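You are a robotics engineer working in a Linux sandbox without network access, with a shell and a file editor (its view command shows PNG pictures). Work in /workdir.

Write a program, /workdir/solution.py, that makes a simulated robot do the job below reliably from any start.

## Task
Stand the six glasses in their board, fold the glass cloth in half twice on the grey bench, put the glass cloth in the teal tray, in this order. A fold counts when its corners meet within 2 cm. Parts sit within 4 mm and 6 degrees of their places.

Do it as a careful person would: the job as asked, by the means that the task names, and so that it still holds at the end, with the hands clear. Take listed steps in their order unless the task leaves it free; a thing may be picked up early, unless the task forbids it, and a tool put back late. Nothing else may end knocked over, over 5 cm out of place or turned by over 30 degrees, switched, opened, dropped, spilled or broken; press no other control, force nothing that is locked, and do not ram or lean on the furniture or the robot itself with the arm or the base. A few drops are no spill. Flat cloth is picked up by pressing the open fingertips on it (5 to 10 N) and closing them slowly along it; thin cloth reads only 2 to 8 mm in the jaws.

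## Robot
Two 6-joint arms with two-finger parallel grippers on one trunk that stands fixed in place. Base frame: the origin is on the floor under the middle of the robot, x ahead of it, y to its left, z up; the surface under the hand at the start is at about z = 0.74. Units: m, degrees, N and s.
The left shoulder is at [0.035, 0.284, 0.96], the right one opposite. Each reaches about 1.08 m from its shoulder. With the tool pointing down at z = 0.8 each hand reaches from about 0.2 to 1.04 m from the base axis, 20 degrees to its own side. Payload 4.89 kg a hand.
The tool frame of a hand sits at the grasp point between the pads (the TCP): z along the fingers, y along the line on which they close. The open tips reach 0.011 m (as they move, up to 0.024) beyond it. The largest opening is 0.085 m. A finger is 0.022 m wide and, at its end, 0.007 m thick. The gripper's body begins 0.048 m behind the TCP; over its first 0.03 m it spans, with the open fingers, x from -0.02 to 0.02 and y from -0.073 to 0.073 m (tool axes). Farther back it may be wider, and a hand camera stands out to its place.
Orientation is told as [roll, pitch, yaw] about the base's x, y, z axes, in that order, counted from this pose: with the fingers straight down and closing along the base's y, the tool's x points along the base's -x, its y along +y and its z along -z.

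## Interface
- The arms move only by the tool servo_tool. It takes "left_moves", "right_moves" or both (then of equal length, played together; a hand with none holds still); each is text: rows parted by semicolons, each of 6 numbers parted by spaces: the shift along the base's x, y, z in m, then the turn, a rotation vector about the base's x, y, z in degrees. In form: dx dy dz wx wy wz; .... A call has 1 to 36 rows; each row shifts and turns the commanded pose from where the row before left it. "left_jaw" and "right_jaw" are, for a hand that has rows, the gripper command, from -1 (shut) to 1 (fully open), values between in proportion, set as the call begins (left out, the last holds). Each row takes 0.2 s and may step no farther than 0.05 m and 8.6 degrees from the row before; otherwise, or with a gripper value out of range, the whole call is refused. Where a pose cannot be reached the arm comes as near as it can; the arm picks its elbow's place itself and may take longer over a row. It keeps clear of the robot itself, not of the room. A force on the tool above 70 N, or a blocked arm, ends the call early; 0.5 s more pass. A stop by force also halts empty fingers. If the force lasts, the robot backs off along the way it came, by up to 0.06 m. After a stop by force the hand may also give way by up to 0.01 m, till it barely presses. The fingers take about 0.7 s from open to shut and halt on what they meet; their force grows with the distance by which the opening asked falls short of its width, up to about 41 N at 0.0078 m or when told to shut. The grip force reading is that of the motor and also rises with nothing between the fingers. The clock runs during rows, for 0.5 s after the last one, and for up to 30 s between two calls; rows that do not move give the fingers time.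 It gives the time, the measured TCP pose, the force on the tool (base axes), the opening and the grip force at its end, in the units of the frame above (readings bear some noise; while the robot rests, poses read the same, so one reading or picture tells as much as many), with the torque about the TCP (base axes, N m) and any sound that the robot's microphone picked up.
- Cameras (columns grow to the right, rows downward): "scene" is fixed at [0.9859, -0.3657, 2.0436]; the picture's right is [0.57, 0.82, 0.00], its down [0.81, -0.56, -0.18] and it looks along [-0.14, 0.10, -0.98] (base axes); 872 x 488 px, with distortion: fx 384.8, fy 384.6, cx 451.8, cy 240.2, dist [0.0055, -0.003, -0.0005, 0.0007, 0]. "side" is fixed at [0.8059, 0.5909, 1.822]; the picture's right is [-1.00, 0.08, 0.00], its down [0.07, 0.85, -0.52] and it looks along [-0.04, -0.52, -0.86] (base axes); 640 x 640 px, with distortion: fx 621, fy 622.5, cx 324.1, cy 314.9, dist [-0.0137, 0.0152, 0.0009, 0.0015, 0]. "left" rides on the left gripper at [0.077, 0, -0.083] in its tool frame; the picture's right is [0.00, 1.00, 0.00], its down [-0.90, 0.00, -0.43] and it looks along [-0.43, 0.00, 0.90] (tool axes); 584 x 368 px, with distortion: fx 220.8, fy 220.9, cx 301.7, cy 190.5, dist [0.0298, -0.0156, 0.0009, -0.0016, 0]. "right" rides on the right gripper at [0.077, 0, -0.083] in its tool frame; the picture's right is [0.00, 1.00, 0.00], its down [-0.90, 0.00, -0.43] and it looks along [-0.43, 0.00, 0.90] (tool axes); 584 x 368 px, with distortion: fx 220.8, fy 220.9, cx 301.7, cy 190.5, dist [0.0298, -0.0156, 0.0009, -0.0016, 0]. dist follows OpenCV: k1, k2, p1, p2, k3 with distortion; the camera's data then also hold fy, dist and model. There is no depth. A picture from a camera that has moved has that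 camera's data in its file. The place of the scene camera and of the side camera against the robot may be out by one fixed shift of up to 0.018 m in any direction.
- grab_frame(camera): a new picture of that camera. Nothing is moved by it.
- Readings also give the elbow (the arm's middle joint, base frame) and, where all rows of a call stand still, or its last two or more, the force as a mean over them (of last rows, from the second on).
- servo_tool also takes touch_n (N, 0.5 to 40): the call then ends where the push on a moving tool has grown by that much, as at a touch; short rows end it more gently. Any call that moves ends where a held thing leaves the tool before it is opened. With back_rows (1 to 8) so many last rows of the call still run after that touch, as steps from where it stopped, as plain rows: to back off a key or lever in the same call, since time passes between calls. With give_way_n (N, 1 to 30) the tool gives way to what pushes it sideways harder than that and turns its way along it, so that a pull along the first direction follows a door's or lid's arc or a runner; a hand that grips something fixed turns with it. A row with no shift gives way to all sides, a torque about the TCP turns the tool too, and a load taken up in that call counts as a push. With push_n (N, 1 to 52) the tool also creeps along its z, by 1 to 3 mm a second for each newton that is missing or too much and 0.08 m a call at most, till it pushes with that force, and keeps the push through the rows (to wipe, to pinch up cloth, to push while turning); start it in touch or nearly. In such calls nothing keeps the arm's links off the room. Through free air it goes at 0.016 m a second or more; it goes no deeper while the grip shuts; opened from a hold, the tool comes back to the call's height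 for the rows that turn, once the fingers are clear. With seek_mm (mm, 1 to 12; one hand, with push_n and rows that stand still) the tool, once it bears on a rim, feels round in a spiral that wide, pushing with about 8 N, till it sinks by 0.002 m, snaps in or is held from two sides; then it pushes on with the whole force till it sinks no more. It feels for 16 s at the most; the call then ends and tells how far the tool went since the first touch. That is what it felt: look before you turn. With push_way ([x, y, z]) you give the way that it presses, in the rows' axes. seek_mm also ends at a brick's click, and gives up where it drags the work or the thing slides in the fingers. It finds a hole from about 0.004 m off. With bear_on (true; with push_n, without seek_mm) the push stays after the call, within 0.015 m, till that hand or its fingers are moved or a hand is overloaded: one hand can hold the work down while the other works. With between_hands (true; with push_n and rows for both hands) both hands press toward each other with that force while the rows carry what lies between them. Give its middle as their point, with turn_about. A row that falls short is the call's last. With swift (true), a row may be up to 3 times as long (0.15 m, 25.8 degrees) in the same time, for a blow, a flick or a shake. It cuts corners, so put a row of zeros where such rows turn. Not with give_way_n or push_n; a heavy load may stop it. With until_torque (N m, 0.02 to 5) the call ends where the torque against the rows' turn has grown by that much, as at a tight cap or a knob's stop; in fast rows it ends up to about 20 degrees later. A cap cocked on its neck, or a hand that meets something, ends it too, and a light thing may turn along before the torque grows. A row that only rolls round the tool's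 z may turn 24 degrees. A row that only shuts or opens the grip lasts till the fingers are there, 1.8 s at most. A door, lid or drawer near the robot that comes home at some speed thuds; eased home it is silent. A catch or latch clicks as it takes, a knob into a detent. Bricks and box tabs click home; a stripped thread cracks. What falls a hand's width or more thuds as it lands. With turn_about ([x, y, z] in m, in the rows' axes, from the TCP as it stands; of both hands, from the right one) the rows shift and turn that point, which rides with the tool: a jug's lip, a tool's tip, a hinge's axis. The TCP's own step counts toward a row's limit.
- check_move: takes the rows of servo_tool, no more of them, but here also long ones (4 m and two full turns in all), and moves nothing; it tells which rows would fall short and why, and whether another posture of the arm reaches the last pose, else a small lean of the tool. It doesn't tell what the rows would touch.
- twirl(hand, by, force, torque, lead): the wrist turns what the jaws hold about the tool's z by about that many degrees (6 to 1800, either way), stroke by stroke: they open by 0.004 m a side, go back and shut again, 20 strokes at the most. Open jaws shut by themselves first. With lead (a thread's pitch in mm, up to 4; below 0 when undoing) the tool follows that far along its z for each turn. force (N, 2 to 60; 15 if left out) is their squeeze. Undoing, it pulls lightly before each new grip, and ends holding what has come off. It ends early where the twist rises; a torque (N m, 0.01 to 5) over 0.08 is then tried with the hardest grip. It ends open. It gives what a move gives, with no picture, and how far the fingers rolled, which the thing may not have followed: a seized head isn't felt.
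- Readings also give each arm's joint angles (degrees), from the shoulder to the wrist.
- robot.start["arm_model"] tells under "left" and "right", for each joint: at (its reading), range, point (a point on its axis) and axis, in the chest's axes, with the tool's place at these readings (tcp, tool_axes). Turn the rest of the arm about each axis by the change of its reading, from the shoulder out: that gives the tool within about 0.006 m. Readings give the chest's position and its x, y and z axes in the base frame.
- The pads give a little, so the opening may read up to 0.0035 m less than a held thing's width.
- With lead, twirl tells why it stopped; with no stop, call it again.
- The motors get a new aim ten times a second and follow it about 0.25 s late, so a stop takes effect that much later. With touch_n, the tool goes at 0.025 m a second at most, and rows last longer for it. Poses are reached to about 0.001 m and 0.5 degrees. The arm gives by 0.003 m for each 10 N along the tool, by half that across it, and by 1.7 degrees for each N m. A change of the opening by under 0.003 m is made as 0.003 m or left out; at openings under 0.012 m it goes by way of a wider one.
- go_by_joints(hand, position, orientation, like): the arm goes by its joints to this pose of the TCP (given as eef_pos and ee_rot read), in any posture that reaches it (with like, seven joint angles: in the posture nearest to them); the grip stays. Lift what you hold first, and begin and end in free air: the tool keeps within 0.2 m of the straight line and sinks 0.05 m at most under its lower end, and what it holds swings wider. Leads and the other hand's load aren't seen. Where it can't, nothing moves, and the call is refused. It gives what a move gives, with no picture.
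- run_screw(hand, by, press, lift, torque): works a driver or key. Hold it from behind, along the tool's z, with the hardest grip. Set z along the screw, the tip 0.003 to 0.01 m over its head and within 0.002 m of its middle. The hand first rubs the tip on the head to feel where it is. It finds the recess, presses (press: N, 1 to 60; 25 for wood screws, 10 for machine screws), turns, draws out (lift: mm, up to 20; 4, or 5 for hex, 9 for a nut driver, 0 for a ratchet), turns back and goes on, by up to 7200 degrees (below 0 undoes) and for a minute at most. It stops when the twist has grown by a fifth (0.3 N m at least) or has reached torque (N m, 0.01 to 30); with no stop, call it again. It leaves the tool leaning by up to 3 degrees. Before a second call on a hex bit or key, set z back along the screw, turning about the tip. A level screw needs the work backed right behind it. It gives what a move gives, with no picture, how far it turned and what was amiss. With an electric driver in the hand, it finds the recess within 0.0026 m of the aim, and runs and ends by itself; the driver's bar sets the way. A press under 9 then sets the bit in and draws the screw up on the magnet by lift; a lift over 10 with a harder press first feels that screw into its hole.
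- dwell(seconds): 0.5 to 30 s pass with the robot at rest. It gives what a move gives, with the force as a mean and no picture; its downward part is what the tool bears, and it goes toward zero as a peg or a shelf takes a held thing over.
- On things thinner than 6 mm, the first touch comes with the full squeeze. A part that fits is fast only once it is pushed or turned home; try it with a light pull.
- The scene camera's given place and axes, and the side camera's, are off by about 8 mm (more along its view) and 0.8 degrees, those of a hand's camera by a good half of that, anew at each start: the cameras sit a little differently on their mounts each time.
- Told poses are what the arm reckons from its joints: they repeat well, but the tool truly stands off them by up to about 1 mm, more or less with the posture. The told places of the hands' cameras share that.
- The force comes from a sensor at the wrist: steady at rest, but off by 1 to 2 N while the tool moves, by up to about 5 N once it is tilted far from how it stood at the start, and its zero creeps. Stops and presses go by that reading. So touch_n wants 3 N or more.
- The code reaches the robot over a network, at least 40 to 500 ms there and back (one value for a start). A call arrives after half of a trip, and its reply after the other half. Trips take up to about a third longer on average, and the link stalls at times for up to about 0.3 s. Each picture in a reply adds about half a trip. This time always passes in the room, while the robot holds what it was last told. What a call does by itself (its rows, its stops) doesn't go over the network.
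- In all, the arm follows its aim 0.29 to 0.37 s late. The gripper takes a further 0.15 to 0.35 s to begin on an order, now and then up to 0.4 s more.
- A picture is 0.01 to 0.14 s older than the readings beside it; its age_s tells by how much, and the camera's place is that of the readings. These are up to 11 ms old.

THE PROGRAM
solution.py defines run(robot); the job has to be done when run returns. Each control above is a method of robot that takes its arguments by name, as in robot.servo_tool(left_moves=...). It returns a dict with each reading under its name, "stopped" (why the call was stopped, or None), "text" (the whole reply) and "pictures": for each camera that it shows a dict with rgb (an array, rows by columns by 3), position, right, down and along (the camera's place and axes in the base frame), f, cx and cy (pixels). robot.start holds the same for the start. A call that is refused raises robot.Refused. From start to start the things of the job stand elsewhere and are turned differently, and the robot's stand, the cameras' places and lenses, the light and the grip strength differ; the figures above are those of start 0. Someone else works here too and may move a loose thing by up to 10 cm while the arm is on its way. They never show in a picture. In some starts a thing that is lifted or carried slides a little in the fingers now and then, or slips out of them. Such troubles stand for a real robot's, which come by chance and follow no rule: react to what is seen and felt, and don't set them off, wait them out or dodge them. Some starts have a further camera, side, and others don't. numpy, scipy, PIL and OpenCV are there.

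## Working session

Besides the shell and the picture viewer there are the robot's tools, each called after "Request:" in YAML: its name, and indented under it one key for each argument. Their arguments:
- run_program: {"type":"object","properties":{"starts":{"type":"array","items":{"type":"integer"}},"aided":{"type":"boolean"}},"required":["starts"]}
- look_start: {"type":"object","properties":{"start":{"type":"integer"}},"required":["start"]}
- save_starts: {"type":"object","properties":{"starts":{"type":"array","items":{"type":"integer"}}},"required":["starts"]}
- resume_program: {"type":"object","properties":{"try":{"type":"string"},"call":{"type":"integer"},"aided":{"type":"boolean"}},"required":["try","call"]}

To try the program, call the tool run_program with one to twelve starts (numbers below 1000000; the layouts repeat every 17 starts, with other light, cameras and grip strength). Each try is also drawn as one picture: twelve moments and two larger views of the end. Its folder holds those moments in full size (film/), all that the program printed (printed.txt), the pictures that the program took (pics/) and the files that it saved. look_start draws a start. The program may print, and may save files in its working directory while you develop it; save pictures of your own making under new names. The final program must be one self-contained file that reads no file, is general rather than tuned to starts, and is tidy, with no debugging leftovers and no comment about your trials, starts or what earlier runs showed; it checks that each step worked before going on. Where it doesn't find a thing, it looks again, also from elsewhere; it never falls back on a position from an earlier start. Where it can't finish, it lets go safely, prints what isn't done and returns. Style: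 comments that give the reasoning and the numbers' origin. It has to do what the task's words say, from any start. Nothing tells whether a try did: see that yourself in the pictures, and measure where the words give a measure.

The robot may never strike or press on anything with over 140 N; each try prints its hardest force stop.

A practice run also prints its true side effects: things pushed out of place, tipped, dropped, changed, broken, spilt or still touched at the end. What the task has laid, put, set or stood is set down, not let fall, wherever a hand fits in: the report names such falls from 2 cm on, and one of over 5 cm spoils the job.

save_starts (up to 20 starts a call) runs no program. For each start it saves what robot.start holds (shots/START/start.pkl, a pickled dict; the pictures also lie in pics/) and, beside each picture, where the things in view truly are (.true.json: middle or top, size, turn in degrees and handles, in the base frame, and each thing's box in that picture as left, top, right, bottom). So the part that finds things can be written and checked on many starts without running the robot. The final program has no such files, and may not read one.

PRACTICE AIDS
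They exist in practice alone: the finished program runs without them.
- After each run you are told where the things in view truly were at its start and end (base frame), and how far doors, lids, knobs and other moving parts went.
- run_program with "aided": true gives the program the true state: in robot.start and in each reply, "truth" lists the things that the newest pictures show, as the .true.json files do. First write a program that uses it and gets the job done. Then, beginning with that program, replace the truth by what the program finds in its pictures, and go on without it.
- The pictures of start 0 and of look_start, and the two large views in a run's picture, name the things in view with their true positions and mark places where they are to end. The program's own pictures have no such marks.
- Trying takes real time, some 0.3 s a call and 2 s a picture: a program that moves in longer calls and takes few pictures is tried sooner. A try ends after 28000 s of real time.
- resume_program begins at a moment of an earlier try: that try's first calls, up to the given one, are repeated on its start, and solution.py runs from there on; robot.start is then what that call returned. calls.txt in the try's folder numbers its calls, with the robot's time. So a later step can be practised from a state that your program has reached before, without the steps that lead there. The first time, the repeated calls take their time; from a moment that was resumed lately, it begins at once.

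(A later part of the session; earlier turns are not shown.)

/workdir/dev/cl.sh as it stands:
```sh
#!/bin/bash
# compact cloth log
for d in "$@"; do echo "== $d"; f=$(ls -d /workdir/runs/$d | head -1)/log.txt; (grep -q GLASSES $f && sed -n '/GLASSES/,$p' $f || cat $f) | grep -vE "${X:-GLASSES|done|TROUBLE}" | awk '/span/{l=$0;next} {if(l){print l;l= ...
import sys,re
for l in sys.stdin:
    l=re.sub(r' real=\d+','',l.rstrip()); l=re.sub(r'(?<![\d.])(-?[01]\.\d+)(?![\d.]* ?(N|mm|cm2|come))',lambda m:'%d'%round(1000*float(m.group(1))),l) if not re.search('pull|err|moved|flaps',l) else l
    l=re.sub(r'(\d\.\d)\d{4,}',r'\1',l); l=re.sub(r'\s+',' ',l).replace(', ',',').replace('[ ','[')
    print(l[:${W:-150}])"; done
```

Request:
run_program:
  starts: [63,64,65,66,67,68,69,70,71,72,73,74]
  aided: true

```text
start 63: the program ran to its end; ended at 734 s after 364 calls; force stops 0; side effects: none; picture: runs/051_start63/film.png
truly, at the start (base frame, m): tasting board middle [0.809, 0.263, 0.75], turned -27.0 degrees; tasting glass middle [0.522, 0.305, 0.77], turned 127.0 degrees; tasting glass middle [0.651, 0.163, 0.77], turned -5.0 degrees; tasting glass middle [0.59, -0.035, 0.77], turned -42.0 degrees; tasting glass middle [0.559, 0.206, 0.77], turned 0.0 degrees; tasting glass middle [0.699, -0.005, 0.77], turned 46.0 degrees; tasting glass middle [0.606, 0.283, 0.77], turned -37.0 degrees; glass cloth middle [0.647, -0.143, 0.761], its own corners [[0.637, -0.041, 0.75], [0.723, -0.073, 0.742], [0.672, -0.156, 0.782], [0.527, -0.256, 0.744]], 27% lying open; grey bench top [0.78, -0.15, 0.74], turned -90.0 degrees; linen tray top [0.743, -0.516, 0.744], turned -69.0 degrees
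truly, at the end (base frame, m): tasting board middle [0.808, 0.264, 0.75], turned -27.0 degrees; tasting glass middle [0.793, 0.235, 0.776], turned 127.0 degrees; tasting glass middle [0.88, 0.264, 0.776], turned -5.0 degrees; tasting glass middle [0.765, 0.321, 0.776], turned -42.0 degrees; tasting glass middle [0.822, 0.293, 0.776], turned 0.0 degrees; tasting glass middle [0.851, 0.205, 0.776], turned 46.0 degrees; tasting glass middle [0.737, 0.264, 0.776], turned -36.0 degrees; glass cloth middle [0.739, -0.515, 0.748], its own corners [[0.651, -0.608, 0.748], [0.654, -0.61, 0.751], [0.663, -0.608, 0.745], [0.65, -0.602, 0.748]], 26% lying open; grey bench top [0.78, -0.15, 0.74], turned -90.0 degrees; linen tray top [0.743, -0.516, 0.744], turned -69.0 degrees
done 364 733.5

start 64: the program ran to its end; ended at 602 s after 314 calls; force stops 0; side effects: none; picture: runs/051_start64/film.png
truly, at the start (base frame, m): tasting board middle [0.737, 0.31, 0.75], turned -180.0 degrees; tasting glass middle [0.53, 0.127, 0.77], turned 22.0 degrees; tasting glass middle [0.524, 0.303, 0.77], turned 49.0 degrees; tasting glass middle [0.538, 0.222, 0.77], turned -60.0 degrees; tasting glass middle [0.586, 0.404, 0.77], turned -4.0 degrees; tasting glass middle [0.487, 0.446, 0.77], turned 46.0 degrees; tasting glass middle [0.633, 0.189, 0.77], turned 57.0 degrees; glass cloth middle [0.656, 0.014, 0.76], its own corners [[0.661, 0.115, 0.752], [0.726, 0.056, 0.742], [0.669, 0.001, 0.787], [0.541, -0.053, 0.743]], 26% lying open; grey bench top [0.78, 0.0, 0.74], turned -90.0 degrees; linen tray top [0.773, -0.403, 0.744], turned -102.0 degrees
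truly, at the end (base frame, m): tasting board middle [0.738, 0.31, 0.75], turned -180.0 degrees; tasting glass middle [0.674, 0.279, 0.776], turned 21.0 degrees; tasting glass middle [0.738, 0.343, 0.776], turned 48.0 degrees; tasting glass middle [0.738, 0.279, 0.776], turned -59.0 degrees; tasting glass middle [0.801, 0.343, 0.776], turned -1.0 degrees; tasting glass middle [0.675, 0.341, 0.776], turned 45.0 degrees; tasting glass middle [0.801, 0.279, 0.776], turned 57.0 degrees; glass cloth middle [0.764, -0.401, 0.748], its own corners [[0.646, -0.443, 0.758], [0.648, -0.44, 0.749], [0.646, -0.447, 0.749], [0.65, -0.451, 0.749]], 26% lying open; grey bench top [0.78, 0.0, 0.74], turned -90.0 degrees; linen tray top [0.773, -0.403, 0.744], turned -102.0 degrees
done 314 601.6

start 65: the program ran to its end; ended at 756 s after 360 calls; force stops 0; side effects: none; picture: runs/051_start65/film.png
truly, at the start (base frame, m): tasting board middle [0.876, 0.12, 0.75], turned -65.0 degrees; tasting glass middle [0.539, 0.299, 0.77], turned 95.0 degrees; tasting glass middle [0.644, 0.114, 0.77], turned -9.0 degrees; tasting glass middle [0.553, 0.135, 0.77], turned -4.0 degrees; tasting glass middle [0.574, 0.4, 0.77], turned 80.0 degrees; tasting glass middle [0.672, 0.49, 0.77], turned -162.0 degrees; tasting glass middle [0.715, 0.344, 0.77], turned -92.0 degrees; glass cloth middle [0.735, -0.101, 0.76], its own corners [[0.751, 0.001, 0.75], [0.813, -0.079, 0.742], [0.763, -0.105, 0.784], [0.615, -0.157, 0.741]], 25% lying open; grey bench top [0.83, -0.05, 0.74], turned -90.0 degrees; linen tray top [0.805, -0.475, 0.744], turned -93.0 degrees; teal tray middle [0.805, -0.475, 0.752], turned -93.0 degrees
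truly, at the end (base frame, m): tasting board middle [0.876, 0.12, 0.75], turned -65.0 degrees; tasting glass middle [0.847, 0.107, 0.776], turned 95.0 degrees; tasting glass middle [0.931, 0.075, 0.776], turned -9.0 degrees; tasting glass middle [0.875, 0.048, 0.776], turned -4.0 degrees; tasting glass middle [0.82, 0.165, 0.776], turned 81.0 degrees; tasting glass middle [0.878, 0.191, 0.776], turned -162.0 degrees; tasting glass middle [0.904, 0.133, 0.776], turned -93.0 degrees; glass cloth middle [0.682, -0.139, 0.743], its own corners [[0.821, 0.079, 0.758], [0.558, 0.069, 0.741], [0.554, -0.364, 0.748], [0.755, -0.312, 0.764]], 79% lying open; grey bench top [0.83, -0.05, 0.74], turned -90.0 degrees; linen tray top [0.805, -0.475, 0.744], turned -93.0 degrees
!mishap stopped in row 3 (left hand): the held thing left the tool; 
Stopped: out of dev time
Not done: fold the cloth twice and lay it in the tray; see that the glasses still stand in the board
done 360 755.5

start 66: the program ran to its end; ended at 785 s after 383 calls; force stops 0; side effects: none; picture: runs/051_start66/film.png
truly, at the start (base frame, m): tasting board middle [1.043, 0.325, 0.75], turned -11.0 degrees; tasting glass middle [0.814, 0.331, 0.77], turned -97.0 degrees; tasting glass middle [0.658, 0.196, 0.77], turned 71.0 degrees; tasting glass middle [0.811, 0.542, 0.77], turned -35.0 degrees; tasting glass middle [0.723, 0.519, 0.77], turned 46.0 degrees; tasting glass middle [0.86, 0.452, 0.77], turned -24.0 degrees; tasting glass middle [0.705, 0.29, 0.77], turned -51.0 degrees; glass cloth middle [0.78, -0.032, 0.76], its own corners [[0.812, 0.062, 0.747], [0.846, -0.014, 0.741], [0.829, -0.044, 0.756], [0.61, -0.091, 0.741]], 27% lying open; grey bench top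 [0.93, 0.05, 0.74], turned -90.0 degrees; linen tray top [0.838, -0.274, 0.744], turned -97.0 degrees; teal tray middle [0.838, -0.274, 0.752], turned -97.0 degrees
truly, at the end (base frame, m): tasting board middle [1.043, 0.325, 0.75], turned -11.0 degrees; tasting glass middle [1.1, 0.281, 0.776], turned -97.0 degrees; tasting glass middle [0.975, 0.306, 0.776], turned 71.0 degrees; tasting glass middle [1.05, 0.356, 0.776], turned -36.0 degrees; tasting glass middle [0.987, 0.368, 0.776], turned 46.0 degrees; tasting glass middle [1.112, 0.344, 0.776], turned -25.0 degrees; tasting glass middle [1.037, 0.292, 0.776], turned -51.0 degrees; glass cloth middle [0.96, -0.117, 0.762], its own corners [[0.998, -0.138, 0.741], [1.015, -0.139, 0.741], [0.834, -0.126, 0.751], [0.853, -0.113, 0.747]], 15% lying open; grey bench top [0.93, 0.05, 0.74], turned -90.0 degrees; linen tray top [0.838, -0.274, 0.744], turned -97.0 degrees
!mishap an arm was stopped on its way: an arm fell short
!mishap the pinch missed
!mishap an arm was stopped on its way: an arm fell short
!mishap stopped in row 5 (left hand): the held thing left the tool; 
Stopped: out of dev time
Not done: fold the cloth twice and lay it in the tray; see that the glasses still stand in the board
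done 383 785.1

start 67: the program ran to its end; ended at 859 s after 470 calls; force stops 0; side effects: none; picture: runs/051_start67/film.png
truly, at the start (base frame, m): tasting board middle [0.9, 0.047, 0.75], turned 78.0 degrees; tasting glass middle [0.579, 0.269, 0.77], turned 174.0 degrees; tasting glass middle [0.637, 0.183, 0.77], turned 113.0 degrees; tasting glass middle [0.689, 0.097, 0.77], turned -173.0 degrees; tasting glass middle [0.887, 0.327, 0.77], turned 121.0 degrees; tasting glass middle [0.767, 0.125, 0.77], turned 70.0 degrees; tasting glass middle [0.651, -0.058, 0.77], turned 99.0 degrees; glass cloth middle [0.686, -0.209, 0.762], its own corners [[0.662, -0.109, 0.753], [0.755, -0.137, 0.742], [0.72, -0.196, 0.793], [0.596, -0.318, 0.741]], 25% lying open; grey bench top [0.88, -0.15, 0.74], turned -90.0 degrees; linen tray top [0.724, -0.484, 0.744], turned -90.0 degrees; teal tray middle [0.724, -0.484, 0.752], turned -90.0 degrees
truly, at the end (base frame, m): tasting board middle [0.9, 0.047, 0.75], turned 78.0 degrees; tasting glass middle [0.883, 0.116, 0.776], turned 174.0 degrees; tasting glass middle [0.869, 0.055, 0.776], turned 113.0 degrees; tasting glass middle [0.932, 0.041, 0.776], turned -172.0 degrees; tasting glass middle [0.945, 0.103, 0.776], turned 120.0 degrees; tasting glass middle [0.917, -0.021, 0.776], turned 71.0 degrees; tasting glass middle [0.855, -0.008, 0.776], turned 99.0 degrees; glass cloth middle [0.751, -0.034, 0.745], its own corners [[0.812, 0.224, 0.746], [0.589, 0.062, 0.741], [0.809, -0.305, 0.742], [0.627, -0.078, 0.754]], 52% lying open; grey bench top [0.88, -0.15, 0.74], turned -90.0 degrees; linen tray top [0.724, -0.484, 0.744], turned -90.0 degrees; teal tray middle [0.724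, -0.484, 0.752], turned -90.0 degrees
!mishap the pinch missed
Stopped: out of dev time
Not done: fold the cloth twice and lay it in the tray; see that the glasses still stand in the board
done 470 859.0

start 68: the program ran to its end; ended at 801 s after 368 calls; force stops 0; side effects: none; picture: runs/051_start68/film.png
truly, at the start (base frame, m): tasting board middle [0.894, 0.167, 0.75], turned -154.0 degrees; tasting glass middle [0.617, -0.039, 0.77], turned -131.0 degrees; tasting glass middle [0.7, 0.235, 0.77], turned 172.0 degrees; tasting glass middle [0.541, 0.29, 0.77], turned -137.0 degrees; tasting glass middle [0.581, 0.105, 0.77], turned -35.0 degrees; tasting glass middle [0.691, 0.316, 0.77], turned -8.0 degrees; tasting glass middle [0.746, -0.007, 0.77], turned -59.0 degrees; glass cloth middle [0.657, -0.157, 0.761], its own corners [[0.655, -0.058, 0.755], [0.741, -0.105, 0.742], [0.697, -0.145, 0.794], [0.507, -0.246, 0.744]], 26% lying open; grey bench top [0.83, -0.15, 0.74], turned -90.0 degrees; linen tray top [0.722, -0.43, 0.744], turned -93.0 degrees; teal tray middle [0.722, -0.43, 0.752], turned -93.0 degrees
truly, at the end (base frame, m): tasting board middle [0.894, 0.167, 0.75], turned -154.0 degrees; tasting glass middle [0.85, 0.11, 0.776], turned -132.0 degrees; tasting glass middle [0.965, 0.165, 0.776], turned 172.0 degrees; tasting glass middle [0.822, 0.167, 0.776], turned -137.0 degrees; tasting glass middle [0.879, 0.195, 0.776], turned -35.0 degrees; tasting glass middle [0.939, 0.223, 0.776], turned -8.0 degrees; tasting glass middle [0.908, 0.138, 0.776], turned -59.0 degrees; glass cloth middle [0.834, -0.237, 0.752], its own corners [[0.873, -0.312, 0.741], [0.942, -0.298, 0.741], [0.658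, -0.136, 0.746], [0.648, -0.304, 0.75]], 35% lying open; grey bench top [0.83, -0.15, 0.74], turned -90.0 degrees; linen tray top [0.722, -0.43, 0.744], turned -93.0 degrees; teal tray middle [0.722, -0.43, 0.752], turned -93.0 degrees
!mishap the cloth slipped from the fingers
!mishap stopped in row 19 (left hand): the held thing left the tool;
Stopped: out of dev time
Not done: fold the cloth twice and lay it in the tray; see that the glasses still stand in the board
done 368 801.0

start 69: the program ran to its end; ended at 729 s after 377 calls; force stops 0; side effects: none; picture: runs/051_start69/film.png
truly, at the start (base frame, m): tasting board middle [0.835, 0.023, 0.75], turned -95.0 degrees; tasting glass middle [0.5, 0.268, 0.77], turned -143.0 degrees; tasting glass middle [0.587, 0.037, 0.77], turned 98.0 degrees; tasting glass middle [0.764, 0.247, 0.77], turned 125.0 degrees; tasting glass middle [0.544, 0.368, 0.77], turned 25.0 degrees; tasting glass middle [0.661, 0.151, 0.77], turned 177.0 degrees; tasting glass middle [0.784, 0.344, 0.77], turned 136.0 degrees; glass cloth middle [0.636, -0.231, 0.761], its own corners [[0.627, -0.133, 0.755], [0.708, -0.169, 0.742], [0.681, -0.213, 0.808], [0.557, -0.341, 0.741]], 24% lying open; grey bench top [0.78, -0.15, 0.74], turned -90.0 degrees; linen tray top [0.743, -0.47, 0.744], turned -89.0 degrees; teal tray middle [0.743, -0.47, 0.752], turned -89.0 degrees
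truly, at the end (base frame, m): tasting board middle [0.835, 0.023, 0.75], turned -95.0 degrees; tasting glass middle [0.804, 0.027, 0.776], turned -143.0 degrees; tasting glass middle [0.798, -0.039, 0.776], turned 99.0 degrees; tasting glass middle [0.867, 0.02, 0.776], turned 125.0 degrees; tasting glass middle [0.809, 0.09, 0.776], turned 19.0 degrees; tasting glass middle [0.862, -0.044, 0.776], turned 176.0 degrees; tasting glass middle [0.873, 0.085, 0.776], turned 135.0 degrees; glass cloth middle [0.83, -0.273, 0.761], its own corners [[0.711, -0.255, 0.748], [0.873, -0.321, 0.794], [0.885, -0.331, 0.741], [0.824, -0.3, 0.763]], 15% lying open; grey bench top [0.78, -0.15, 0.74], turned -90.0 degrees; linen tray top [0.743, -0.47, 0.744], turned -89.0 degrees
!mishap the cloth slipped from the fingers
Stopped: out of dev time
Not done: fold the cloth twice and lay it in the tray; see that the glasses still stand in the board
done 377 729.2

start 70: the program ran to its end; ended at 766 s after 376 calls; force stops 0; side effects: none; picture: runs/051_start70/film.png
truly, at the start (base frame, m): tasting board middle [0.833, 0.342, 0.75], turned 157.0 degrees; tasting glass middle [0.593, 0.562, 0.77], turned 136.0 degrees; tasting glass middle [0.509, 0.332, 0.77], turned -74.0 degrees; tasting glass middle [0.515, 0.234, 0.77], turned -79.0 degrees; tasting glass middle [0.587, 0.458, 0.77], turned -24.0 degrees; tasting glass middle [0.5, 0.462, 0.77], turned 110.0 degrees; tasting glass middle [0.715, 0.194, 0.77], turned 75.0 degrees; glass cloth middle [0.621, 0.023, 0.762], its own corners [[0.606, 0.121, 0.758], [0.689, 0.069, 0.742], [0.659, 0.037, 0.802], [0.529, -0.084, 0.741]], 24% lying open; grey bench top [0.78, 0.05, 0.74], turned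 -90.0 degrees; linen tray top [0.714, -0.316, 0.744], turned -113.0 degrees; teal tray middle [0.714, -0.316, 0.752], turned -113.0 degrees
truly, at the end (base frame, m): tasting board middle [0.833, 0.342, 0.75], turned 157.0 degrees; tasting glass middle [0.846, 0.371, 0.776], turned 136.0 degrees; tasting glass middle [0.821, 0.312, 0.776], turned -74.0 degrees; tasting glass middle [0.762, 0.337, 0.776], turned -79.0 degrees; tasting glass middle [0.88, 0.288, 0.776], turned -23.0 degrees; tasting glass middle [0.787, 0.396, 0.776], turned 110.0 degrees; tasting glass middle [0.905, 0.346, 0.776], turned 76.0 degrees; glass cloth middle [0.592, 0.236, 0.742], its own corners [[0.451, 0.454, 0.745], [0.685, 0.448, 0.751], [0.695, 0.019, 0.755], [0.455, 0.02, 0.741]], 89% lying open; grey bench top [0.78, 0.05, 0.74], turned -90.0 degrees; linen tray top [0.714, -0.316, 0.744], turned -113.0 degrees; teal tray middle [0.714, -0.316, 0.752], turned -113.0 degrees
!mishap an arm was stopped on its way: an arm fell short
!mishap an arm was stopped on its way: an arm fell short
!mishap an arm was stopped on its way: an arm fell short
Stopped: out of dev time
Not done: fold the cloth twice and lay it in the tray; see that the glasses still stand in the board
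done 376 765.5

start 71: the program ran to its end; ended at 739 s after 383 calls; force stops 0; side effects: none; picture: runs/051_start71/film.png
truly, at the start (base frame, m): tasting board middle [0.916, 0.388, 0.75], turned 165.0 degrees; tasting glass middle [0.629, 0.261, 0.77], turned -47.0 degrees; tasting glass middle [0.908, 0.243, 0.77], turned 74.0 degrees; tasting glass middle [0.833, 0.11, 0.77], turned -156.0 degrees; tasting glass middle [0.706, 0.118, 0.77], turned -37.0 degrees; tasting glass middle [0.708, 0.327, 0.77], turned 107.0 degrees; tasting glass middle [0.69, 0.443, 0.77], turned 165.0 degrees; glass cloth middle [0.832, -0.084, 0.76], its own corners [[0.799, 0.018, 0.756], [0.896, -0.015, 0.742], [0.862, -0.078, 0.783], [0.759, -0.196, 0.742]], 27% lying open; grey bench top [0.88, -0.05, 0.74], turned -90.0 degrees; linen tray top [0.853, -0.368, 0.744], turned -69.0 degrees; teal tray middle [0.853, -0.368, 0.752], turned -69.0 degrees
truly, at the end (base frame, m): tasting board middle [0.918, 0.388, 0.75], turned 165.0 degrees; tasting glass middle [0.864, 0.436, 0.776], turned -47.0 degrees; tasting glass middle [0.988, 0.403, 0.776], turned 74.0 degrees; tasting glass middle [0.909, 0.357, 0.776], turned -159.0 degrees; tasting glass middle [0.849, 0.375, 0.776], turned -34.0 degrees; tasting glass middle [0.972, 0.341, 0.776], turned 105.0 degrees; tasting glass middle [0.926, 0.419, 0.776], turned 167.0 degrees; glass cloth middle [0.893, -0.158, 0.752], its own corners [[0.985, -0.164, 0.778], [0.951, -0.116, 0.751], [0.828, -0.123, 0.741], [0.945, -0.14, 0.784]], 23% lying open; grey bench top [0.88, -0.05, 0.74], turned -90.0 degrees; linen tray top [0.853, -0.368, 0.744], turned -69.0 degrees
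!mishap the hands do not hold the corners that they should
!mishap stopped in row 21 (right hand): the held thing left the tool
Stopped: out of dev time
Not done: fold the cloth twice and lay it in the tray; see that the glasses still stand in the board
done 383 739.3

start 72: the program ran to its end; ended at 925 s after 456 calls; force stops 0; side effects: none; picture: runs/051_start72/film.png
truly, at the start (base frame, m): tasting board middle [0.838, 0.306, 0.75], turned -98.0 degrees; tasting glass middle [0.585, 0.304, 0.77], turned 46.0 degrees; tasting glass middle [0.591, 0.197, 0.77], turned -105.0 degrees; tasting glass middle [0.646, 0.047, 0.77], turned -151.0 degrees; tasting glass middle [0.681, 0.407, 0.77], turned 93.0 degrees; tasting glass middle [0.683, 0.308, 0.77], turned -146.0 degrees; tasting glass middle [0.69, 0.129, 0.77], turned 54.0 degrees; glass cloth middle [0.743, -0.12, 0.761], its own corners [[0.756, -0.016, 0.757], [0.821, -0.086, 0.742], [0.796, -0.139, 0.777], [0.582, -0.183, 0.742]], 27% lying open; grey bench top [0.88, -0.05, 0.74], turned -90.0 degrees; linen tray top [0.811, -0.441, 0.744], turned -73.0 degrees
truly, at the end (base frame, m): tasting board middle [0.838, 0.306, 0.75], turned -98.0 degrees; tasting glass middle [0.808, 0.31, 0.776], turned 46.0 degrees; tasting glass middle [0.798, 0.248, 0.776], turned -105.0 degrees; tasting glass middle [0.817, 0.374, 0.776], turned -151.0 degrees; tasting glass middle [0.879, 0.365, 0.776], turned 93.0 degrees; tasting glass middle [0.87, 0.301, 0.776], turned -147.0 degrees; tasting glass middle [0.861, 0.237, 0.776], turned 54.0 degrees; glass cloth middle [0.798, -0.435, 0.748], its own corners [[0.71, -0.525, 0.753], [0.711, -0.52, 0.755], [0.714, -0.526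, 0.745], [0.709, -0.523, 0.751]], 26% lying open; grey bench top [0.88, -0.05, 0.74], turned -90.0 degrees; linen tray top [0.811, -0.441, 0.744], turned -73.0 degrees
done 456 924.7

start 73: the program ran to its end; ended at 796 s after 427 calls; force stops 0; side effects: none; picture: runs/051_start73/film.png
truly, at the start (base frame, m): tasting board middle [0.835, 0.333, 0.75], turned -116.0 degrees; tasting glass middle [0.576, 0.397, 0.77], turned -102.0 degrees; tasting glass middle [0.811, 0.048, 0.77], turned 12.0 degrees; tasting glass middle [0.544, 0.223, 0.77], turned 3.0 degrees; tasting glass middle [0.559, 0.308, 0.77], turned -167.0 degrees; tasting glass middle [0.663, 0.265, 0.77], turned 31.0 degrees; tasting glass middle [0.637, 0.118, 0.77], turned 179.0 degrees; glass cloth middle [0.748, -0.069, 0.761], its own corners [[0.79, 0.032, 0.752], [0.822, -0.057, 0.742], [0.776, -0.072, 0.796], [0.632, -0.12, 0.741]], 24% lying open; grey bench top [0.83, -0.1, 0.74], turned -90.0 degrees; linen tray top [0.813, -0.443, 0.744], turned -93.0 degrees; teal tray middle [0.813, -0.443, 0.752], turned -93.0 degrees
truly, at the end (base frame, m): tasting board middle [0.836, 0.333, 0.75], turned -116.0 degrees; tasting glass middle [0.779, 0.29, 0.776], turned -102.0 degrees; tasting glass middle [0.864, 0.32, 0.776], turned 18.0 degrees; tasting glass middle [0.808, 0.347, 0.776], turned 3.0 degrees; tasting glass middle [0.836, 0.406, 0.776], turned -169.0 degrees; tasting glass middle [0.893, 0.376, 0.776], turned 27.0 degrees; tasting glass middle [0.836, 0.262, 0.776], turned 178.0 degrees; glass cloth middle [0.813, -0.231, 0.754], its own corners [[0.791, -0.265, 0.741], [0.921, -0.259, 0.743], [0.713, -0.266, 0.75], [0.636, -0.125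, 0.741]], 30% lying open; grey bench top [0.83, -0.1, 0.74], turned -90.0 degrees; linen tray top [0.813, -0.443, 0.744], turned -93.0 degrees
!mishap stopped in row 7 (left hand): the held thing left the tool; 
!mishap stopped in row 17 (left hand): the held thing left the tool;
!mishap the cloth slipped from the fingers
Stopped: out of dev time
Not done: fold the cloth twice and lay it in the tray; see that the glasses still stand in the board
done 427 795.6

start 74: the program ran to its end; ended at 574 s after 290 calls; force stops 0; side effects: none; picture: runs/051_start74/film.png
truly, at the start (base frame, m): tasting board middle [0.811, 0.241, 0.75], turned 75.0 degrees; tasting glass middle [0.653, 0.187, 0.77], turned -9.0 degrees; tasting glass middle [0.509, 0.193, 0.77], turned 164.0 degrees; tasting glass middle [0.494, 0.325, 0.77], turned -158.0 degrees; tasting glass middle [0.538, 0.423, 0.77], turned 93.0 degrees; tasting glass middle [0.619, 0.421, 0.77], turned 130.0 degrees; tasting glass middle [0.665, 0.047, 0.77], turned -128.0 degrees; glass cloth middle [0.655, -0.153, 0.76], its own corners [[0.635, -0.05, 0.754], [0.726, -0.095, 0.742], [0.684, -0.134, 0.787], [0.541, -0.268, 0.749]], 26% lying open; grey bench top [0.78, -0.1, 0.74], turned -90.0 degrees; linen tray top [0.651, -0.414, 0.744], turned -103.0 degrees; teal tray middle [0.651, -0.414, 0.752], turned -103.0 degrees
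truly, at the end (base frame, m): tasting board middle [0.811, 0.241, 0.75], turned 75.0 degrees; tasting glass middle [0.842, 0.233, 0.776], turned -9.0 degrees; tasting glass middle [0.781, 0.249, 0.776], turned 164.0 degrees; tasting glass middle [0.765, 0.189, 0.776], turned -158.0 degrees; tasting glass middle [0.798, 0.311, 0.776], turned 93.0 degrees; tasting glass middle [0.859, 0.295, 0.776], turned 130.0 degrees; tasting glass middle [0.826, 0.172, 0.776], turned -128.0 degrees; glass cloth middle [0.643, -0.413, 0.748], its own corners [[0.527, -0.458, 0.748], [0.526, -0.453, 0.749], [0.523, -0.462, 0.75], [0.527, -0.458, 0.755]], 26% lying open; grey bench top [0.78, -0.1, 0.74], turned -90.0 degrees; linen tray top [0.651, -0.414, 0.744], turned -103.0 degrees; teal tray middle [0.651, -0.414, 0.752], turned -103.0 degrees
done 290 573.7
```

```bash
cd /workdir; X='GLASSES|done|TROUBLE|moved\?|lines|flaps|flat\?|STOP|tray|close|pin \[|Not done|Stopped' W=140 bash dev/cl.sh 051_start63 051_start64 051_start65 051_start66
```

```text
== 051_start63
[181 t=340] found [[637,-41,750],[723,-73,742],[672,-156,782],[527,-256,744]] open 270 top 801
 corner [551 -245] 25
 pinch w35 right 2.1 mm 7.4 N
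[192 t=367] tail [[628,-196,741],[506,-238,743],[814,-263,747],[852,-328,935]] open 370 top 967
 tail [506 -239] 101 length 358
 pinch w35 left 1.3 mm 8.8 N
 pinch w41 left 0.0 mm 7.5 N
 pinch w47 left 3.1 mm 8.7 N
 span 0.495 pull 1.8
[228 t=440] taut [[558,74,856],[555,259,1082],[578,-104,866],[570,-269,1043]] open 160 top 1082
 lane y -90 inside 50 room 29 slant 0
[232 t=452] drawn [[483,5,741],[696,186,759],[492,-180,742],[684,-340,741]] open 570 top 769
[237 t=460] found [[479,7,741],[712,177,745],[493,-180,742],[703,-323,746]] open 580 top 766
 pinch w35 left 3.6 mm 8.7 N right 3.9 mm 6.5 N
 span 0.369 pull 2.3
[250 t=489] taut [[554,182,1063],[556,177,801],[563,-251,818],[556,-223,1108]] open 100 top 1108
 lane y -70 inside 50 room 50 slant 0
[254 t=501] drawn [[733,130,742],[469,126,741],[486,-310,742],[736,-271,787]] open 870 top 787
[259 t=510] found [[745,126,759],[469,126,741],[486,-310,742],[776,-292,751]] open 960 top 760
[259 t=510] line err across/along [-5. 6.1] [-5.5 1.8] open 0.96 top 0.76
 left aim 3.0 right aim -4.0 pinch w35 left 2.9 mm 9.6 N true [-128 128] moved [18 -2] right 2.3 mm 8.6 N true [-129 129] moved [15 -17]
[271 t=532] hung gaps [11 -1 5]@[625 127] [10 9 1]@[641 -296] open 130 top 920
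 lane y -30 inside 60 room 62 slant 0
[275 t=542] drawn gaps [-2 1 1]@[493 187] [1 -1 5]@[493 -246] open 500 top 763
[280 t=551] found gaps [-2 1 1]@[494 187] [0 -1 5]@[493 -246] open 510 top 752
 oversize [-8. -8. -5. -6. -6. -4. -2. -1. 1.] [6. 6. 5. 4. 3. 1. -0. 1. 1. 3. 3. 1. 1. -0. 1.]
[280 t=551] centre err along -2.8 across -10.6 open 0.51 top 0.752
 left aim 1.0 right aim -1.0 pinch w45 left 3.1 mm 8.2 N true [-201 -201 193 194] moved [18 19 -21 -21] right 3.9 mm 8.3 N true [-195 -196 1
 left aim 2.5 pinch w42 left 2.9 mm 8.3 N true [-199 193] moved [2 -3]
 left aim 1.0 pinch w39 left 3.6 mm 8.4 N true [-198 -199] moved [1 0]
 left aim 2.0 pinch w36 left 3.6 mm 6.7 N true [-198 -198] moved [0 0]
 left aim 3.5 pinch w35 left 5.7 mm 8.7 N true [-199 -199] moved [0 0]
[323 t=640] hung x[3 1 -4 1] y[5 11 -14 -3] z[-3 1 4 -2] 3D 26 2D 25 at [489 -25 773] open 70 top 993
 lane y -60 inside 50 room 174 slant 0
[328 t=656] drawn x[-3 -4 11 -3] y[-1 -2 -4 8] z[-1 3 -2 -1] 3D 18 2D 18 at [487 -131 743] open 240 top 767
[333 t=669] found x[-3 -4 11 -3] y[-1 -2 -4 8] z[-2 3 -2 -1] 3D 18 2D 18 at [487 -131 742] open 260 top 759
 oversize [5. 4. 4. 4. 4. 1. 2. 4. 2.] [0. 4. 6. 4. 6. 6. 6. 6. 6. 6. 7. 7. 6. 8. 6.]
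 retaken [(3.6,np.float64(2.7))]
[346 t=691] retaken x[-3 -4 11 -3] y[-1 -2 -4 8] z[-2 3 -2 -1] 3D 18 2D 18 at [485 -131 742] open 250 top 762
[349 t=704] laid x[-4 -1 8 -5] y[-1 -3 -1 5] z[0 3 -3 0] 3D 15 2D 14 at [655 -607 748] open 250 top 774
[354 t=714] found x[-4 -1 8 -5] y[-1 -3 -1 5] z[0 3 -3 0] 3D 15 2D 14 at [655 -607 748] open 260 top 764
 oversize [2. 1. 1. -2. -3. -1. 2. -1. 1.] [5. 2. 2. 2. 4. 3. 4. 3. 4. 2. 0. 0. 2. -2. -4.]
rectangle 360
 hole 0 230 610 1500 hole 1 190 540 900 hole 2 100 870 700 hole 3 210 810 400 hole 4 90 630 500 hole 5 170 540 600 covered 0 share 980
 spot [459 407] 190 spot [713 410 ] 110 spot [514 422] 0 spot [454 382] 0 spot [802 418] 0 spot [454 318] 0 spot [618 406] 0 spot [514 422] 
 stock {0,1,2,3,4,5} 0 []
== 051_start64
[129 t=218] found [[661,115,752],[726,56,742],[669,1,787],[541,-53,743]] open 260 top 799
 corner [651 95] -81
 pinch w35 right 6.9 mm 8.2 N
[140 t=252] tail [[848,-273,936],[885,-294,862],[585,-190,742],[678,-172,741]] open 250 top 988
 tail [587 -191] 79 length 267
[149 t=274] found gaps [-4 37 0]@[879 -255] [93 19 0]@[678 -172] open 300 top 811
 corner [614 -189] 3
 pinch w35 right 2.4 mm 7.9 N
[161 t=307] tail [[492,-85,741],[566,-181,743],[876,-270,963],[827,-198,741]] open 320 top 972
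 tail [492 -83] 85 length 392
 pinch w35 left 3.6 mm 7.6 N
 span 0.498 pull 2.1
[182 t=341] taut [[547,255,1087],[566,96,890],[543,-290,1065],[546,-112,873]] open 130 top 1087
 lane y -50 inside -12 room 1 slant 15
[186 t=353] drawn [[714,215,766],[516,111,741],[586,-307,758],[447,-91,752]] open 550 top 766
[191 t=361] found [[733,198,749],[515,108,741],[583,-311,748],[441,-97,752]] open 580 top 758
 pinch w35 left 3.6 mm 8.1 N right 2.4 mm 7.2 N
 span 0.384 pull 1.5
[203 t=383] taut [[548,201,1065],[579,184,865],[561,-227,803],[556,-234,1069]] open 110 top 1083
 lane y -10 inside 50 room 9 slant 0
[207 t=395] drawn [[726,210,745],[538,220,741],[471,-211,741],[736,-223,748]] open 820 top 765
[212 t=403] found [[774,210,751],[538,220,741],[471,-211,741],[754,-222,756]] open 910 top 762
 pinch w35 left 2.4 mm 6.6 N right 2.8 mm 9.2 N
 span 0.397 pull 3.2
[223 t=426] taut [[566,206,816],[547,191,1059],[555,-242,1067],[567,-227,813]] open 110 top 1079
 lane y -10 inside 50 room 5 slant 0
[227 t=438] drawn [[483,219,745],[724,199,744],[734,-229,746],[477,-218,741]] open 880 top 759
[232 t=446] found [[483,218,746],[717,201,743],[739,-227,753],[477,-218,741]] open 890 top 756
[232 t=446] line err across/along [-4.4 0.8] [-6.5 1.3] open 0.89 top 0.756
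 left aim 4.5 right aim -7.0 pinch w35 left 2.4 mm 8.4 N true [-130 55] moved [18 -31] right 2.4 mm 9.3 N true [-93 131] moved [21 -17]
[244 t=462] hung gaps [23 -30 17]@[638 216] [15 0 4]@[631 -217] open 140 top 920
 lane y -20 inside 60 room 15 slant 0
[248 t=472] drawn gaps [-8 8 5]@[498 201] [2 3 2]@[494 -234] open 490 top 764
[253 t=481] found gaps [-9 7 6]@[497 200 ] [2 3 2]@[494 -234] open 500 top 755
 oversize [-2. -1. -2. -2. 1. 1. 4. 3. 4.] [4. 4. 4. 3. 1. 1. 3. 3. 1. 1. -0. -2. -5. -5. -5.]
[253 t=481] centre err along 1.4 across -9.8 open 0.5 top 0.755
 left aim 0.5 right aim -1.0 pinch w45 left 4.1 mm 6.8 N true [-192 -197 201 198] moved [17 19 -20 -20] right 3.2 mm 7.4 N true [-200 -197 1
 right aim -5.5 pinch w42 right 4.3 mm 8.6 N true [-195 196] moved [0 -5]
[273 t=515] hung x[-9 10 -1 -1] y[5 -6 5 -5] z[2 0 -3 0] 3D 22 2D 22 at [509 -16 771] open 60 top 991
 lane y 60 inside 50 room 82 slant 0
[278 t=531] drawn x[-3 -1 -1 7] y[-2 6 -1 -5] z[6 -2 -3 -2] 3D 14 2D 14 at [482 -6 746] open 250 top 765
[283 t=544] found x[-3 -2 -2 6] y[-1 7 0 -5] z[6 -2 -3 -2] 3D 14 2D 14 at [483 -5 746] open 260 top 757
 oversize [1. 1. 1. 1. 3. 1. 3. 1. 2.] [6. 7. 7. 7. 7. 7. 6. 6. 6. 6. 6. 5. 6. 6. 8.]
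 retaken [(5.2,np.float64(-400))]
[296 t=564] retaken x[-3 -2 -2 6] y[-1 7 0 -5] z[6 -2 -3 -2] 3D 14 2D 14 at [478 -5 746] open 250 top 761
[299 t=575] laid x[-1 1 -1 3] y[2 5 -2 -6] z[7 -2 -2 -2] 3D 13 2D 11 at [648 -445 751] open 250 top 768
[304 t=584] found x[-1 1 -1 3] y[2 5 -2 -6] z[7 -2 -2 -2] 3D 13 2D 11 at [648 -445 751] open 260 top 764
 oversize [2. 1. 1. -0. 1. 1. 1. 3. 3.] [4. 4. 4. 4. 4. 4. 5. 6. 6. 6. 7. 7. 7. 9. 10.]
rectangle 410
 hole 0 290 550 2.6 hole 1 140 680 2.7 hole 2 170 890 1700 hole 3 110 900 800 hole 4 170 570 2.1 hole 5 120 640 3.2 covered 0 share 710
 spot [1026 -410 ] 0 spot [1074 -254] 0
 stock {0,1,2,3,4,5} 0 []
== 051_start65
[121 t=226] found [[751,1,750],[813,-79,742],[763,-105,784],[615,-157,741]] open 250 top 797
 corner [746 -28] 89
 pinch w35 right 4.8 mm 8.9 N
[133 t=255] tail [[913,-366,943],[898,-310,829],[624,-342,764],[730,-263,741]] open 250 top 992
 tail [620 -317] 135 length 278
[142 t=275] found [[919,-329,758],[874,-269,741],[631,-348,762],[730,-262,741]] open 270 top 808
 corner [655 -311] -22
 pinch w35 right 2.8 mm 7.2 N
[154 t=305] tail [[555,-212,748],[622,-349,741],[936,-355,940],[924,-313,743]] open 330 top 972
 tail [555 -211] 103 length 366
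 pinch w35 left 2.5 mm 7.5 N
 span 0.478 pull 1.2
!mishap stopped in row 3 (left hand): the held thing left the tool;
 lane y -30 inside 60 room 74 slant 0
[189 t=373] found [[605,50,744],[602,-91,750],[646,-248,741],[689,-74,741]] open 200 top 797
 corner [675 29] 13
 pinch w35 right 7.6 mm 11.7 N
[199 t=399] tail [[871,-340,898],[809,-404,879],[636,-278,745],[808,-142,749]] open 300 top 979
 tail [634 -283] 99 length 269
[208 t=419] found [[869,-285,758],[808,-340,767],[636,-278,746],[806,-141,749]] open 300 top 799
 corner [661 -298] -27
 pinch w35 right 3.1 mm 7.0 N
[219 t=449] tail [[565,-290,757],[624,-293,741],[915,-368,963],[922,-363,774]] open 330 top 972
 tail [561 -290] 111 length 339
[228 t=472] found [[565,-290,757],[624,-293,741],[932,-311,755],[927,-332,741]] open 370 top 785
 corner [584 -284] 11
 pinch w35 right 2.0 mm 7.0 N
[239 t=500] tail [[921,-357,970],[828,-360,748],[562,-173,748],[647,-220,761]] open 350 top 970
 tail [561 -175] 99 length 375
 pinch w35 left 2.8 mm 8.3 N
 span 0.500 pull 1.5
[261 t=540] taut [[606,-300,1081],[582,-83,898],[606,257,1079],[616,71,859]] open 150 top 1081
 lane y -10 inside 50 room 12 slant 0
[265 t=552] drawn [[746,-288,758],[569,-65,751],[746,266,757],[528,83,741]] open 560 top 765
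[270 t=560] found [[755,-267,741],[570,-59,751],[756,264,754],[527,86,741]] open 570 top 759
 pinch w35 left 2.5 mm 6.5 N right 4.5 mm 7.7 N
 span 0.356 pull 1.7
[281 t=581] taut [[580,-234,1038],[579,8,1005],[631,180,812],[596,167,1058]] open 140 top 1087
 lane y -130 inside 41 room 0 slant 0
[285 t=593] drawn [[741,-339,748],[721,-93,757],[525,70,741],[765,56,746]] open 490 top 767
[290 t=602] found [[765,-356,741],[729,-92,758],[524,69,741],[768,54,753]] open 520 top 768
 corner [542 50] -41
 pinch w35 right 2.8 mm 6.8 N
[301 t=638] tail [[515,-212,743],[641,-208,741],[920,-356,960],[843,-275,741]] open 310 top 969
 tail [514 -211] 91 length 404
 pinch w35 left 2.5 mm 7.6 N
 span 0.507 pull 1.6
[321 t=672] taut [[606,261,1079],[619,69,869],[608,-299,1068],[589,-102,873]] open 120 top 1081
 lane y -10 inside 50 room 13 slant 0
[325 t=684] drawn [[746,270,758],[542,80,741],[747,-286,749],[559,-94,763]] open 590 top 763
[330 t=692] found [[763,272,748],[541,88,741],[764,-257,743],[560,-83,763]] open 590 top 763
 pinch w35 left 2.8 mm 7.7 N right 0.0 mm 8.9 N
 pinch w41 right 2.0 mm 9.3 N
 span 0.366 pull 2.3
[349 t=729] taut [[608,207,1089],[619,178,859],[593,-252,838],[580,-213,1069]] open 130 top 1094
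 lane y -130 inside 38 room 1 slant 0
[353 t=741] drawn [[779,96,768],[558,69,741],[555,-365,747],[759,-318,763]] open 770 top 774
[358 t=749] found [[821,79,758],[558,69,741],[554,-364,748],[755,-312,764]] open 790 top 769
== 051_start66
[121 t=241] found [[812,62,747],[846,-14,741],[829,-44,756],[610,-91,741]] open 270 top 807
 corner [636 -89] 2
 pinch w35 right 2.0 mm 9.0 N
[132 t=268] tail [[695,-140,741],[667,9,745],[935,-42,742],[1010,-132,930]] open 390 top 963
 tail [667 7] 100 length 359
 pinch w35 left 0.0 mm 7.5 N
 pinch w41 left 0.0 mm 8.0 N
 pinch w47 left 2.4 mm 7.5 N
 span 0.488 pull 1.7
[167 t=333] taut [[698,72,856],[710,254,1080],[728,-102,867],[710,-277,1043]] open 160 top 1082
 lane y 190 inside 50 room 50 slant 0
[171 t=346] drawn [[635,284,741],[853,462,760],[642,107,741],[860,-53,741]] open 570 top 768
[176 t=354] found [[631,280,741],[868,452,746],[643,103,741],[872,-29,742]] open 570 top 766
 pinch w35 left 1.5 mm 8.4 N right 5.3 mm 8.8 N
 pinch w41 left 3.3 mm 8.7 N
 span 0.367 pull 3.1
[196 t=399] taut [[695,189,1065],[692,189,818],[703,-228,856],[719,-234,1081]] open 140 top 1101
 lane y 230 inside 50 room 17 slant 0
[200 t=412] drawn [[873,435,746],[642,425,741],[685,-7,741],[896,17,758]] open 790 top 779
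[205 t=421] found [[879,432,749],[642,425,741],[675,-7,741],[931,17,754]] open 870 top 768
[205 t=421] line err across/along [-3.9 5.8] [-6.1 -0.3] open 0.87 top 0.768
 left aim 2.5 right aim 0.5 pinch w35 left 2.0 mm 6.5 N true [-128 76] moved [19 -14] right 2.4 mm 8.6 N true [-103 129] moved [13 -12]
[217 t=439] hung gaps [18 0 4]@[814 433] [0 1 5]@[810 3] open 120 top 918
 lane y 140 inside 60 room 57 slant 0
[221 t=450] drawn gaps [-1 -1 1]@[644 357] [1 1 1]@[644 -76] open 490 top 763
[226 t=459] found gaps [0 -1 1]@[643 357] [1 0 1]@[644 -76] open 500 top 754
 oversize [-8. -7. -5. -5. -5. -4. -4. -4. -2.] [6. 4. 4. 1. -0. -0. -3. 1. 1. 2. 3. 1. 3. 1. 3.]
[226 t=459] centre err along -2.4 across -8.1 open 0.5 top 0.754
 [227] ['left hand out of reach,approached as far as the arm can: row 25 (row 25: the arm would meet the other arm; short by 4 m and 4.0 deg
!mishap an arm was stopped on its way: an arm fell short
[236 t=480] found gaps [0 -1 1]@[643 357] [1 0 1]@[644 -76] open 500 top 754
 oversize [-10. -7. -7. -4. -4. -4. -3. -4. -2.] [6. 4. 4. 1. -0. -0. -2. 1. 1. 3. 2. 3. 3. 1. 1.]
[236 t=480] centre err along -2.2 across -7.9 open 0.5 top 0.754
 left aim 4.5 right aim -0.5 pinch w45 left 6.8 mm 8.3 N true [-212 -205 193 192] moved [9 15 -19 -20] right 2.9 mm 8.5 N true [-198 -197 20
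 [247] ['right hand out of reach,approached as far as the arm can: row 4 (row 4: the arm would meet the other arm; short by 5 m and 0 degree
 right aim 0.5 pinch w42 right 3.3 mm 7.8 N true [193 199] moved [-10 -9]
 [255] ['right hand out of reach,approached as far as the arm can: row 4 (row 4: the arm would meet the other arm; short by 5 m and 0 degree
 right aim 23.5 pinch w39 right 3.5 mm 7.2 N true [156 156] moved [-13 -7]
 [264] ['right hand out of reach,approached as far as the arm can: row 4 (row 4: the arm would meet the other arm; short by 5 m and 0 degree
 right aim -5.5 pinch w36 right 3.5 mm 7.4 N true [155 156] moved [-14 -13]
 [272] ['right hand out of reach,approached as far as the arm can: row 3 (row 3: the arm would meet the other arm; short by 7 m and 0 degree
 right aim -6.5 pinch w35 right 3.5 mm 7.0 N true [155 153] moved [-19 -21]
 [280] ['right hand out of reach,approached as far as the arm can: row 3 (row 3: the arm would meet the other arm; short by 7 m and 0 degree
 [281] ["left hand out of reach,approached as far as the arm can: row 2 (row 2: the arm would meet the robot's body; short by 0 m and 0 degr
!mishap the pinch missed
 [283] ['left hand out of reach,approached as far as the arm can: row 4 (row 4: the arm would meet the other arm; short by 8 m and 4.0 degre
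!mishap an arm was stopped on its way: an arm fell short
[292 t=587] found gaps [0 -3 2]@[627 323] [44 -50 13]@[631 -60 ] open 470 top 767
 oversize [-32. -34. -34. -37. -40. -43. -43. -46. -87.] [-28. -20. 19. 16. 11. 9. 7. 4. 4. 7. 2. 4. 3. 4. -90.]
 retaken [(5.9,np.float64(2.5)),(2.4,np.float64(600))]
[301 t=602] retaken gaps [6 -1 2]@[625 322] [37 -44 13]@[620 -59] open 460 top 764
[303 t=605] hung gaps [-18 -13 27]@[716 330 ] [-11 -14 37]@[653 -73] open 160 top 919
 lane y 130 inside 60 room 51 slant 0
[307 t=615] drawn gaps [31 -8 4]@[619 338] [34 -18 10]@[665 -89] open 510 top 765
[312 t=624] found gaps [31 -8 4]@[619 338] [33 -18 9]@[664 -89] open 520 top 760
 oversize [-10. -8. -8. -8. -7. -6. -5. -4. -15.] [15. 15. 12. 6. 3. 2. 3. 1. -0. -0. 3. 6. 9. 15. 13.]
 retaken [(2.0,np.float64(-600)),(4.4,np.float64(4.6))]
[321 t=640] retaken gaps [29 -8 6]@[614 334] [33 -22 8]@[653 -87] open 500 top 758
[323 t=643] hung gaps [-11 3 31]@[717 345] [-6 -16 32]@[708 -85] open 130 top 920
 lane y 140 inside 60 room 56 slant 0
[327 t=653] drawn gaps [-35 -12 0]@[627 355] [31 -18 9]@[657 -76] open 510 top 765
[332 t=663] found gaps [-34 -12 0]@[627 355] [31 -19 8]@[657 -77] open 520 top 756
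 oversize [-10. -8. -5. -1. 1. 3. 5. 8. -6.] [15. 12. 7. 6. 4. 3. 3. 1. -0. 1. 4. 6. 9. 13. 16.]
 pinch w35 left 5.5 mm 5.8 N right 4.8 mm 8.3 N
!mishap stopped in row 5 (left hand): the held thing left the tool;
 lane y 140 inside 60 room 52 slant 0
[355 t=717] found gaps [31 -8 5]@[756 80 ] [21 -9 7]@[747 -81] open 240 top 783
 corner [730 212] -84
 pinch w35 right 2.9 mm 7.9 N
[366 t=748] tail gaps [11 24 20]@[1. -129] [-15 -7 2]@[859 -117] open 110 top 973
 tail [1099 -71] 60 length 116
[375 t=771] partly gaps [-17 1 0]@[998 -138] [-19 -13 4]@[853 -113] open 150 top 810
[378 t=775] partly gaps [-17 1 0]@[998 -138] [-19 -13 4]@[853 -113] open 150 top 810
[381 t=779] found gaps [-17 1 0]@[998 -138] [-19 -13 4]@[853 -113] open 150 top 810
```

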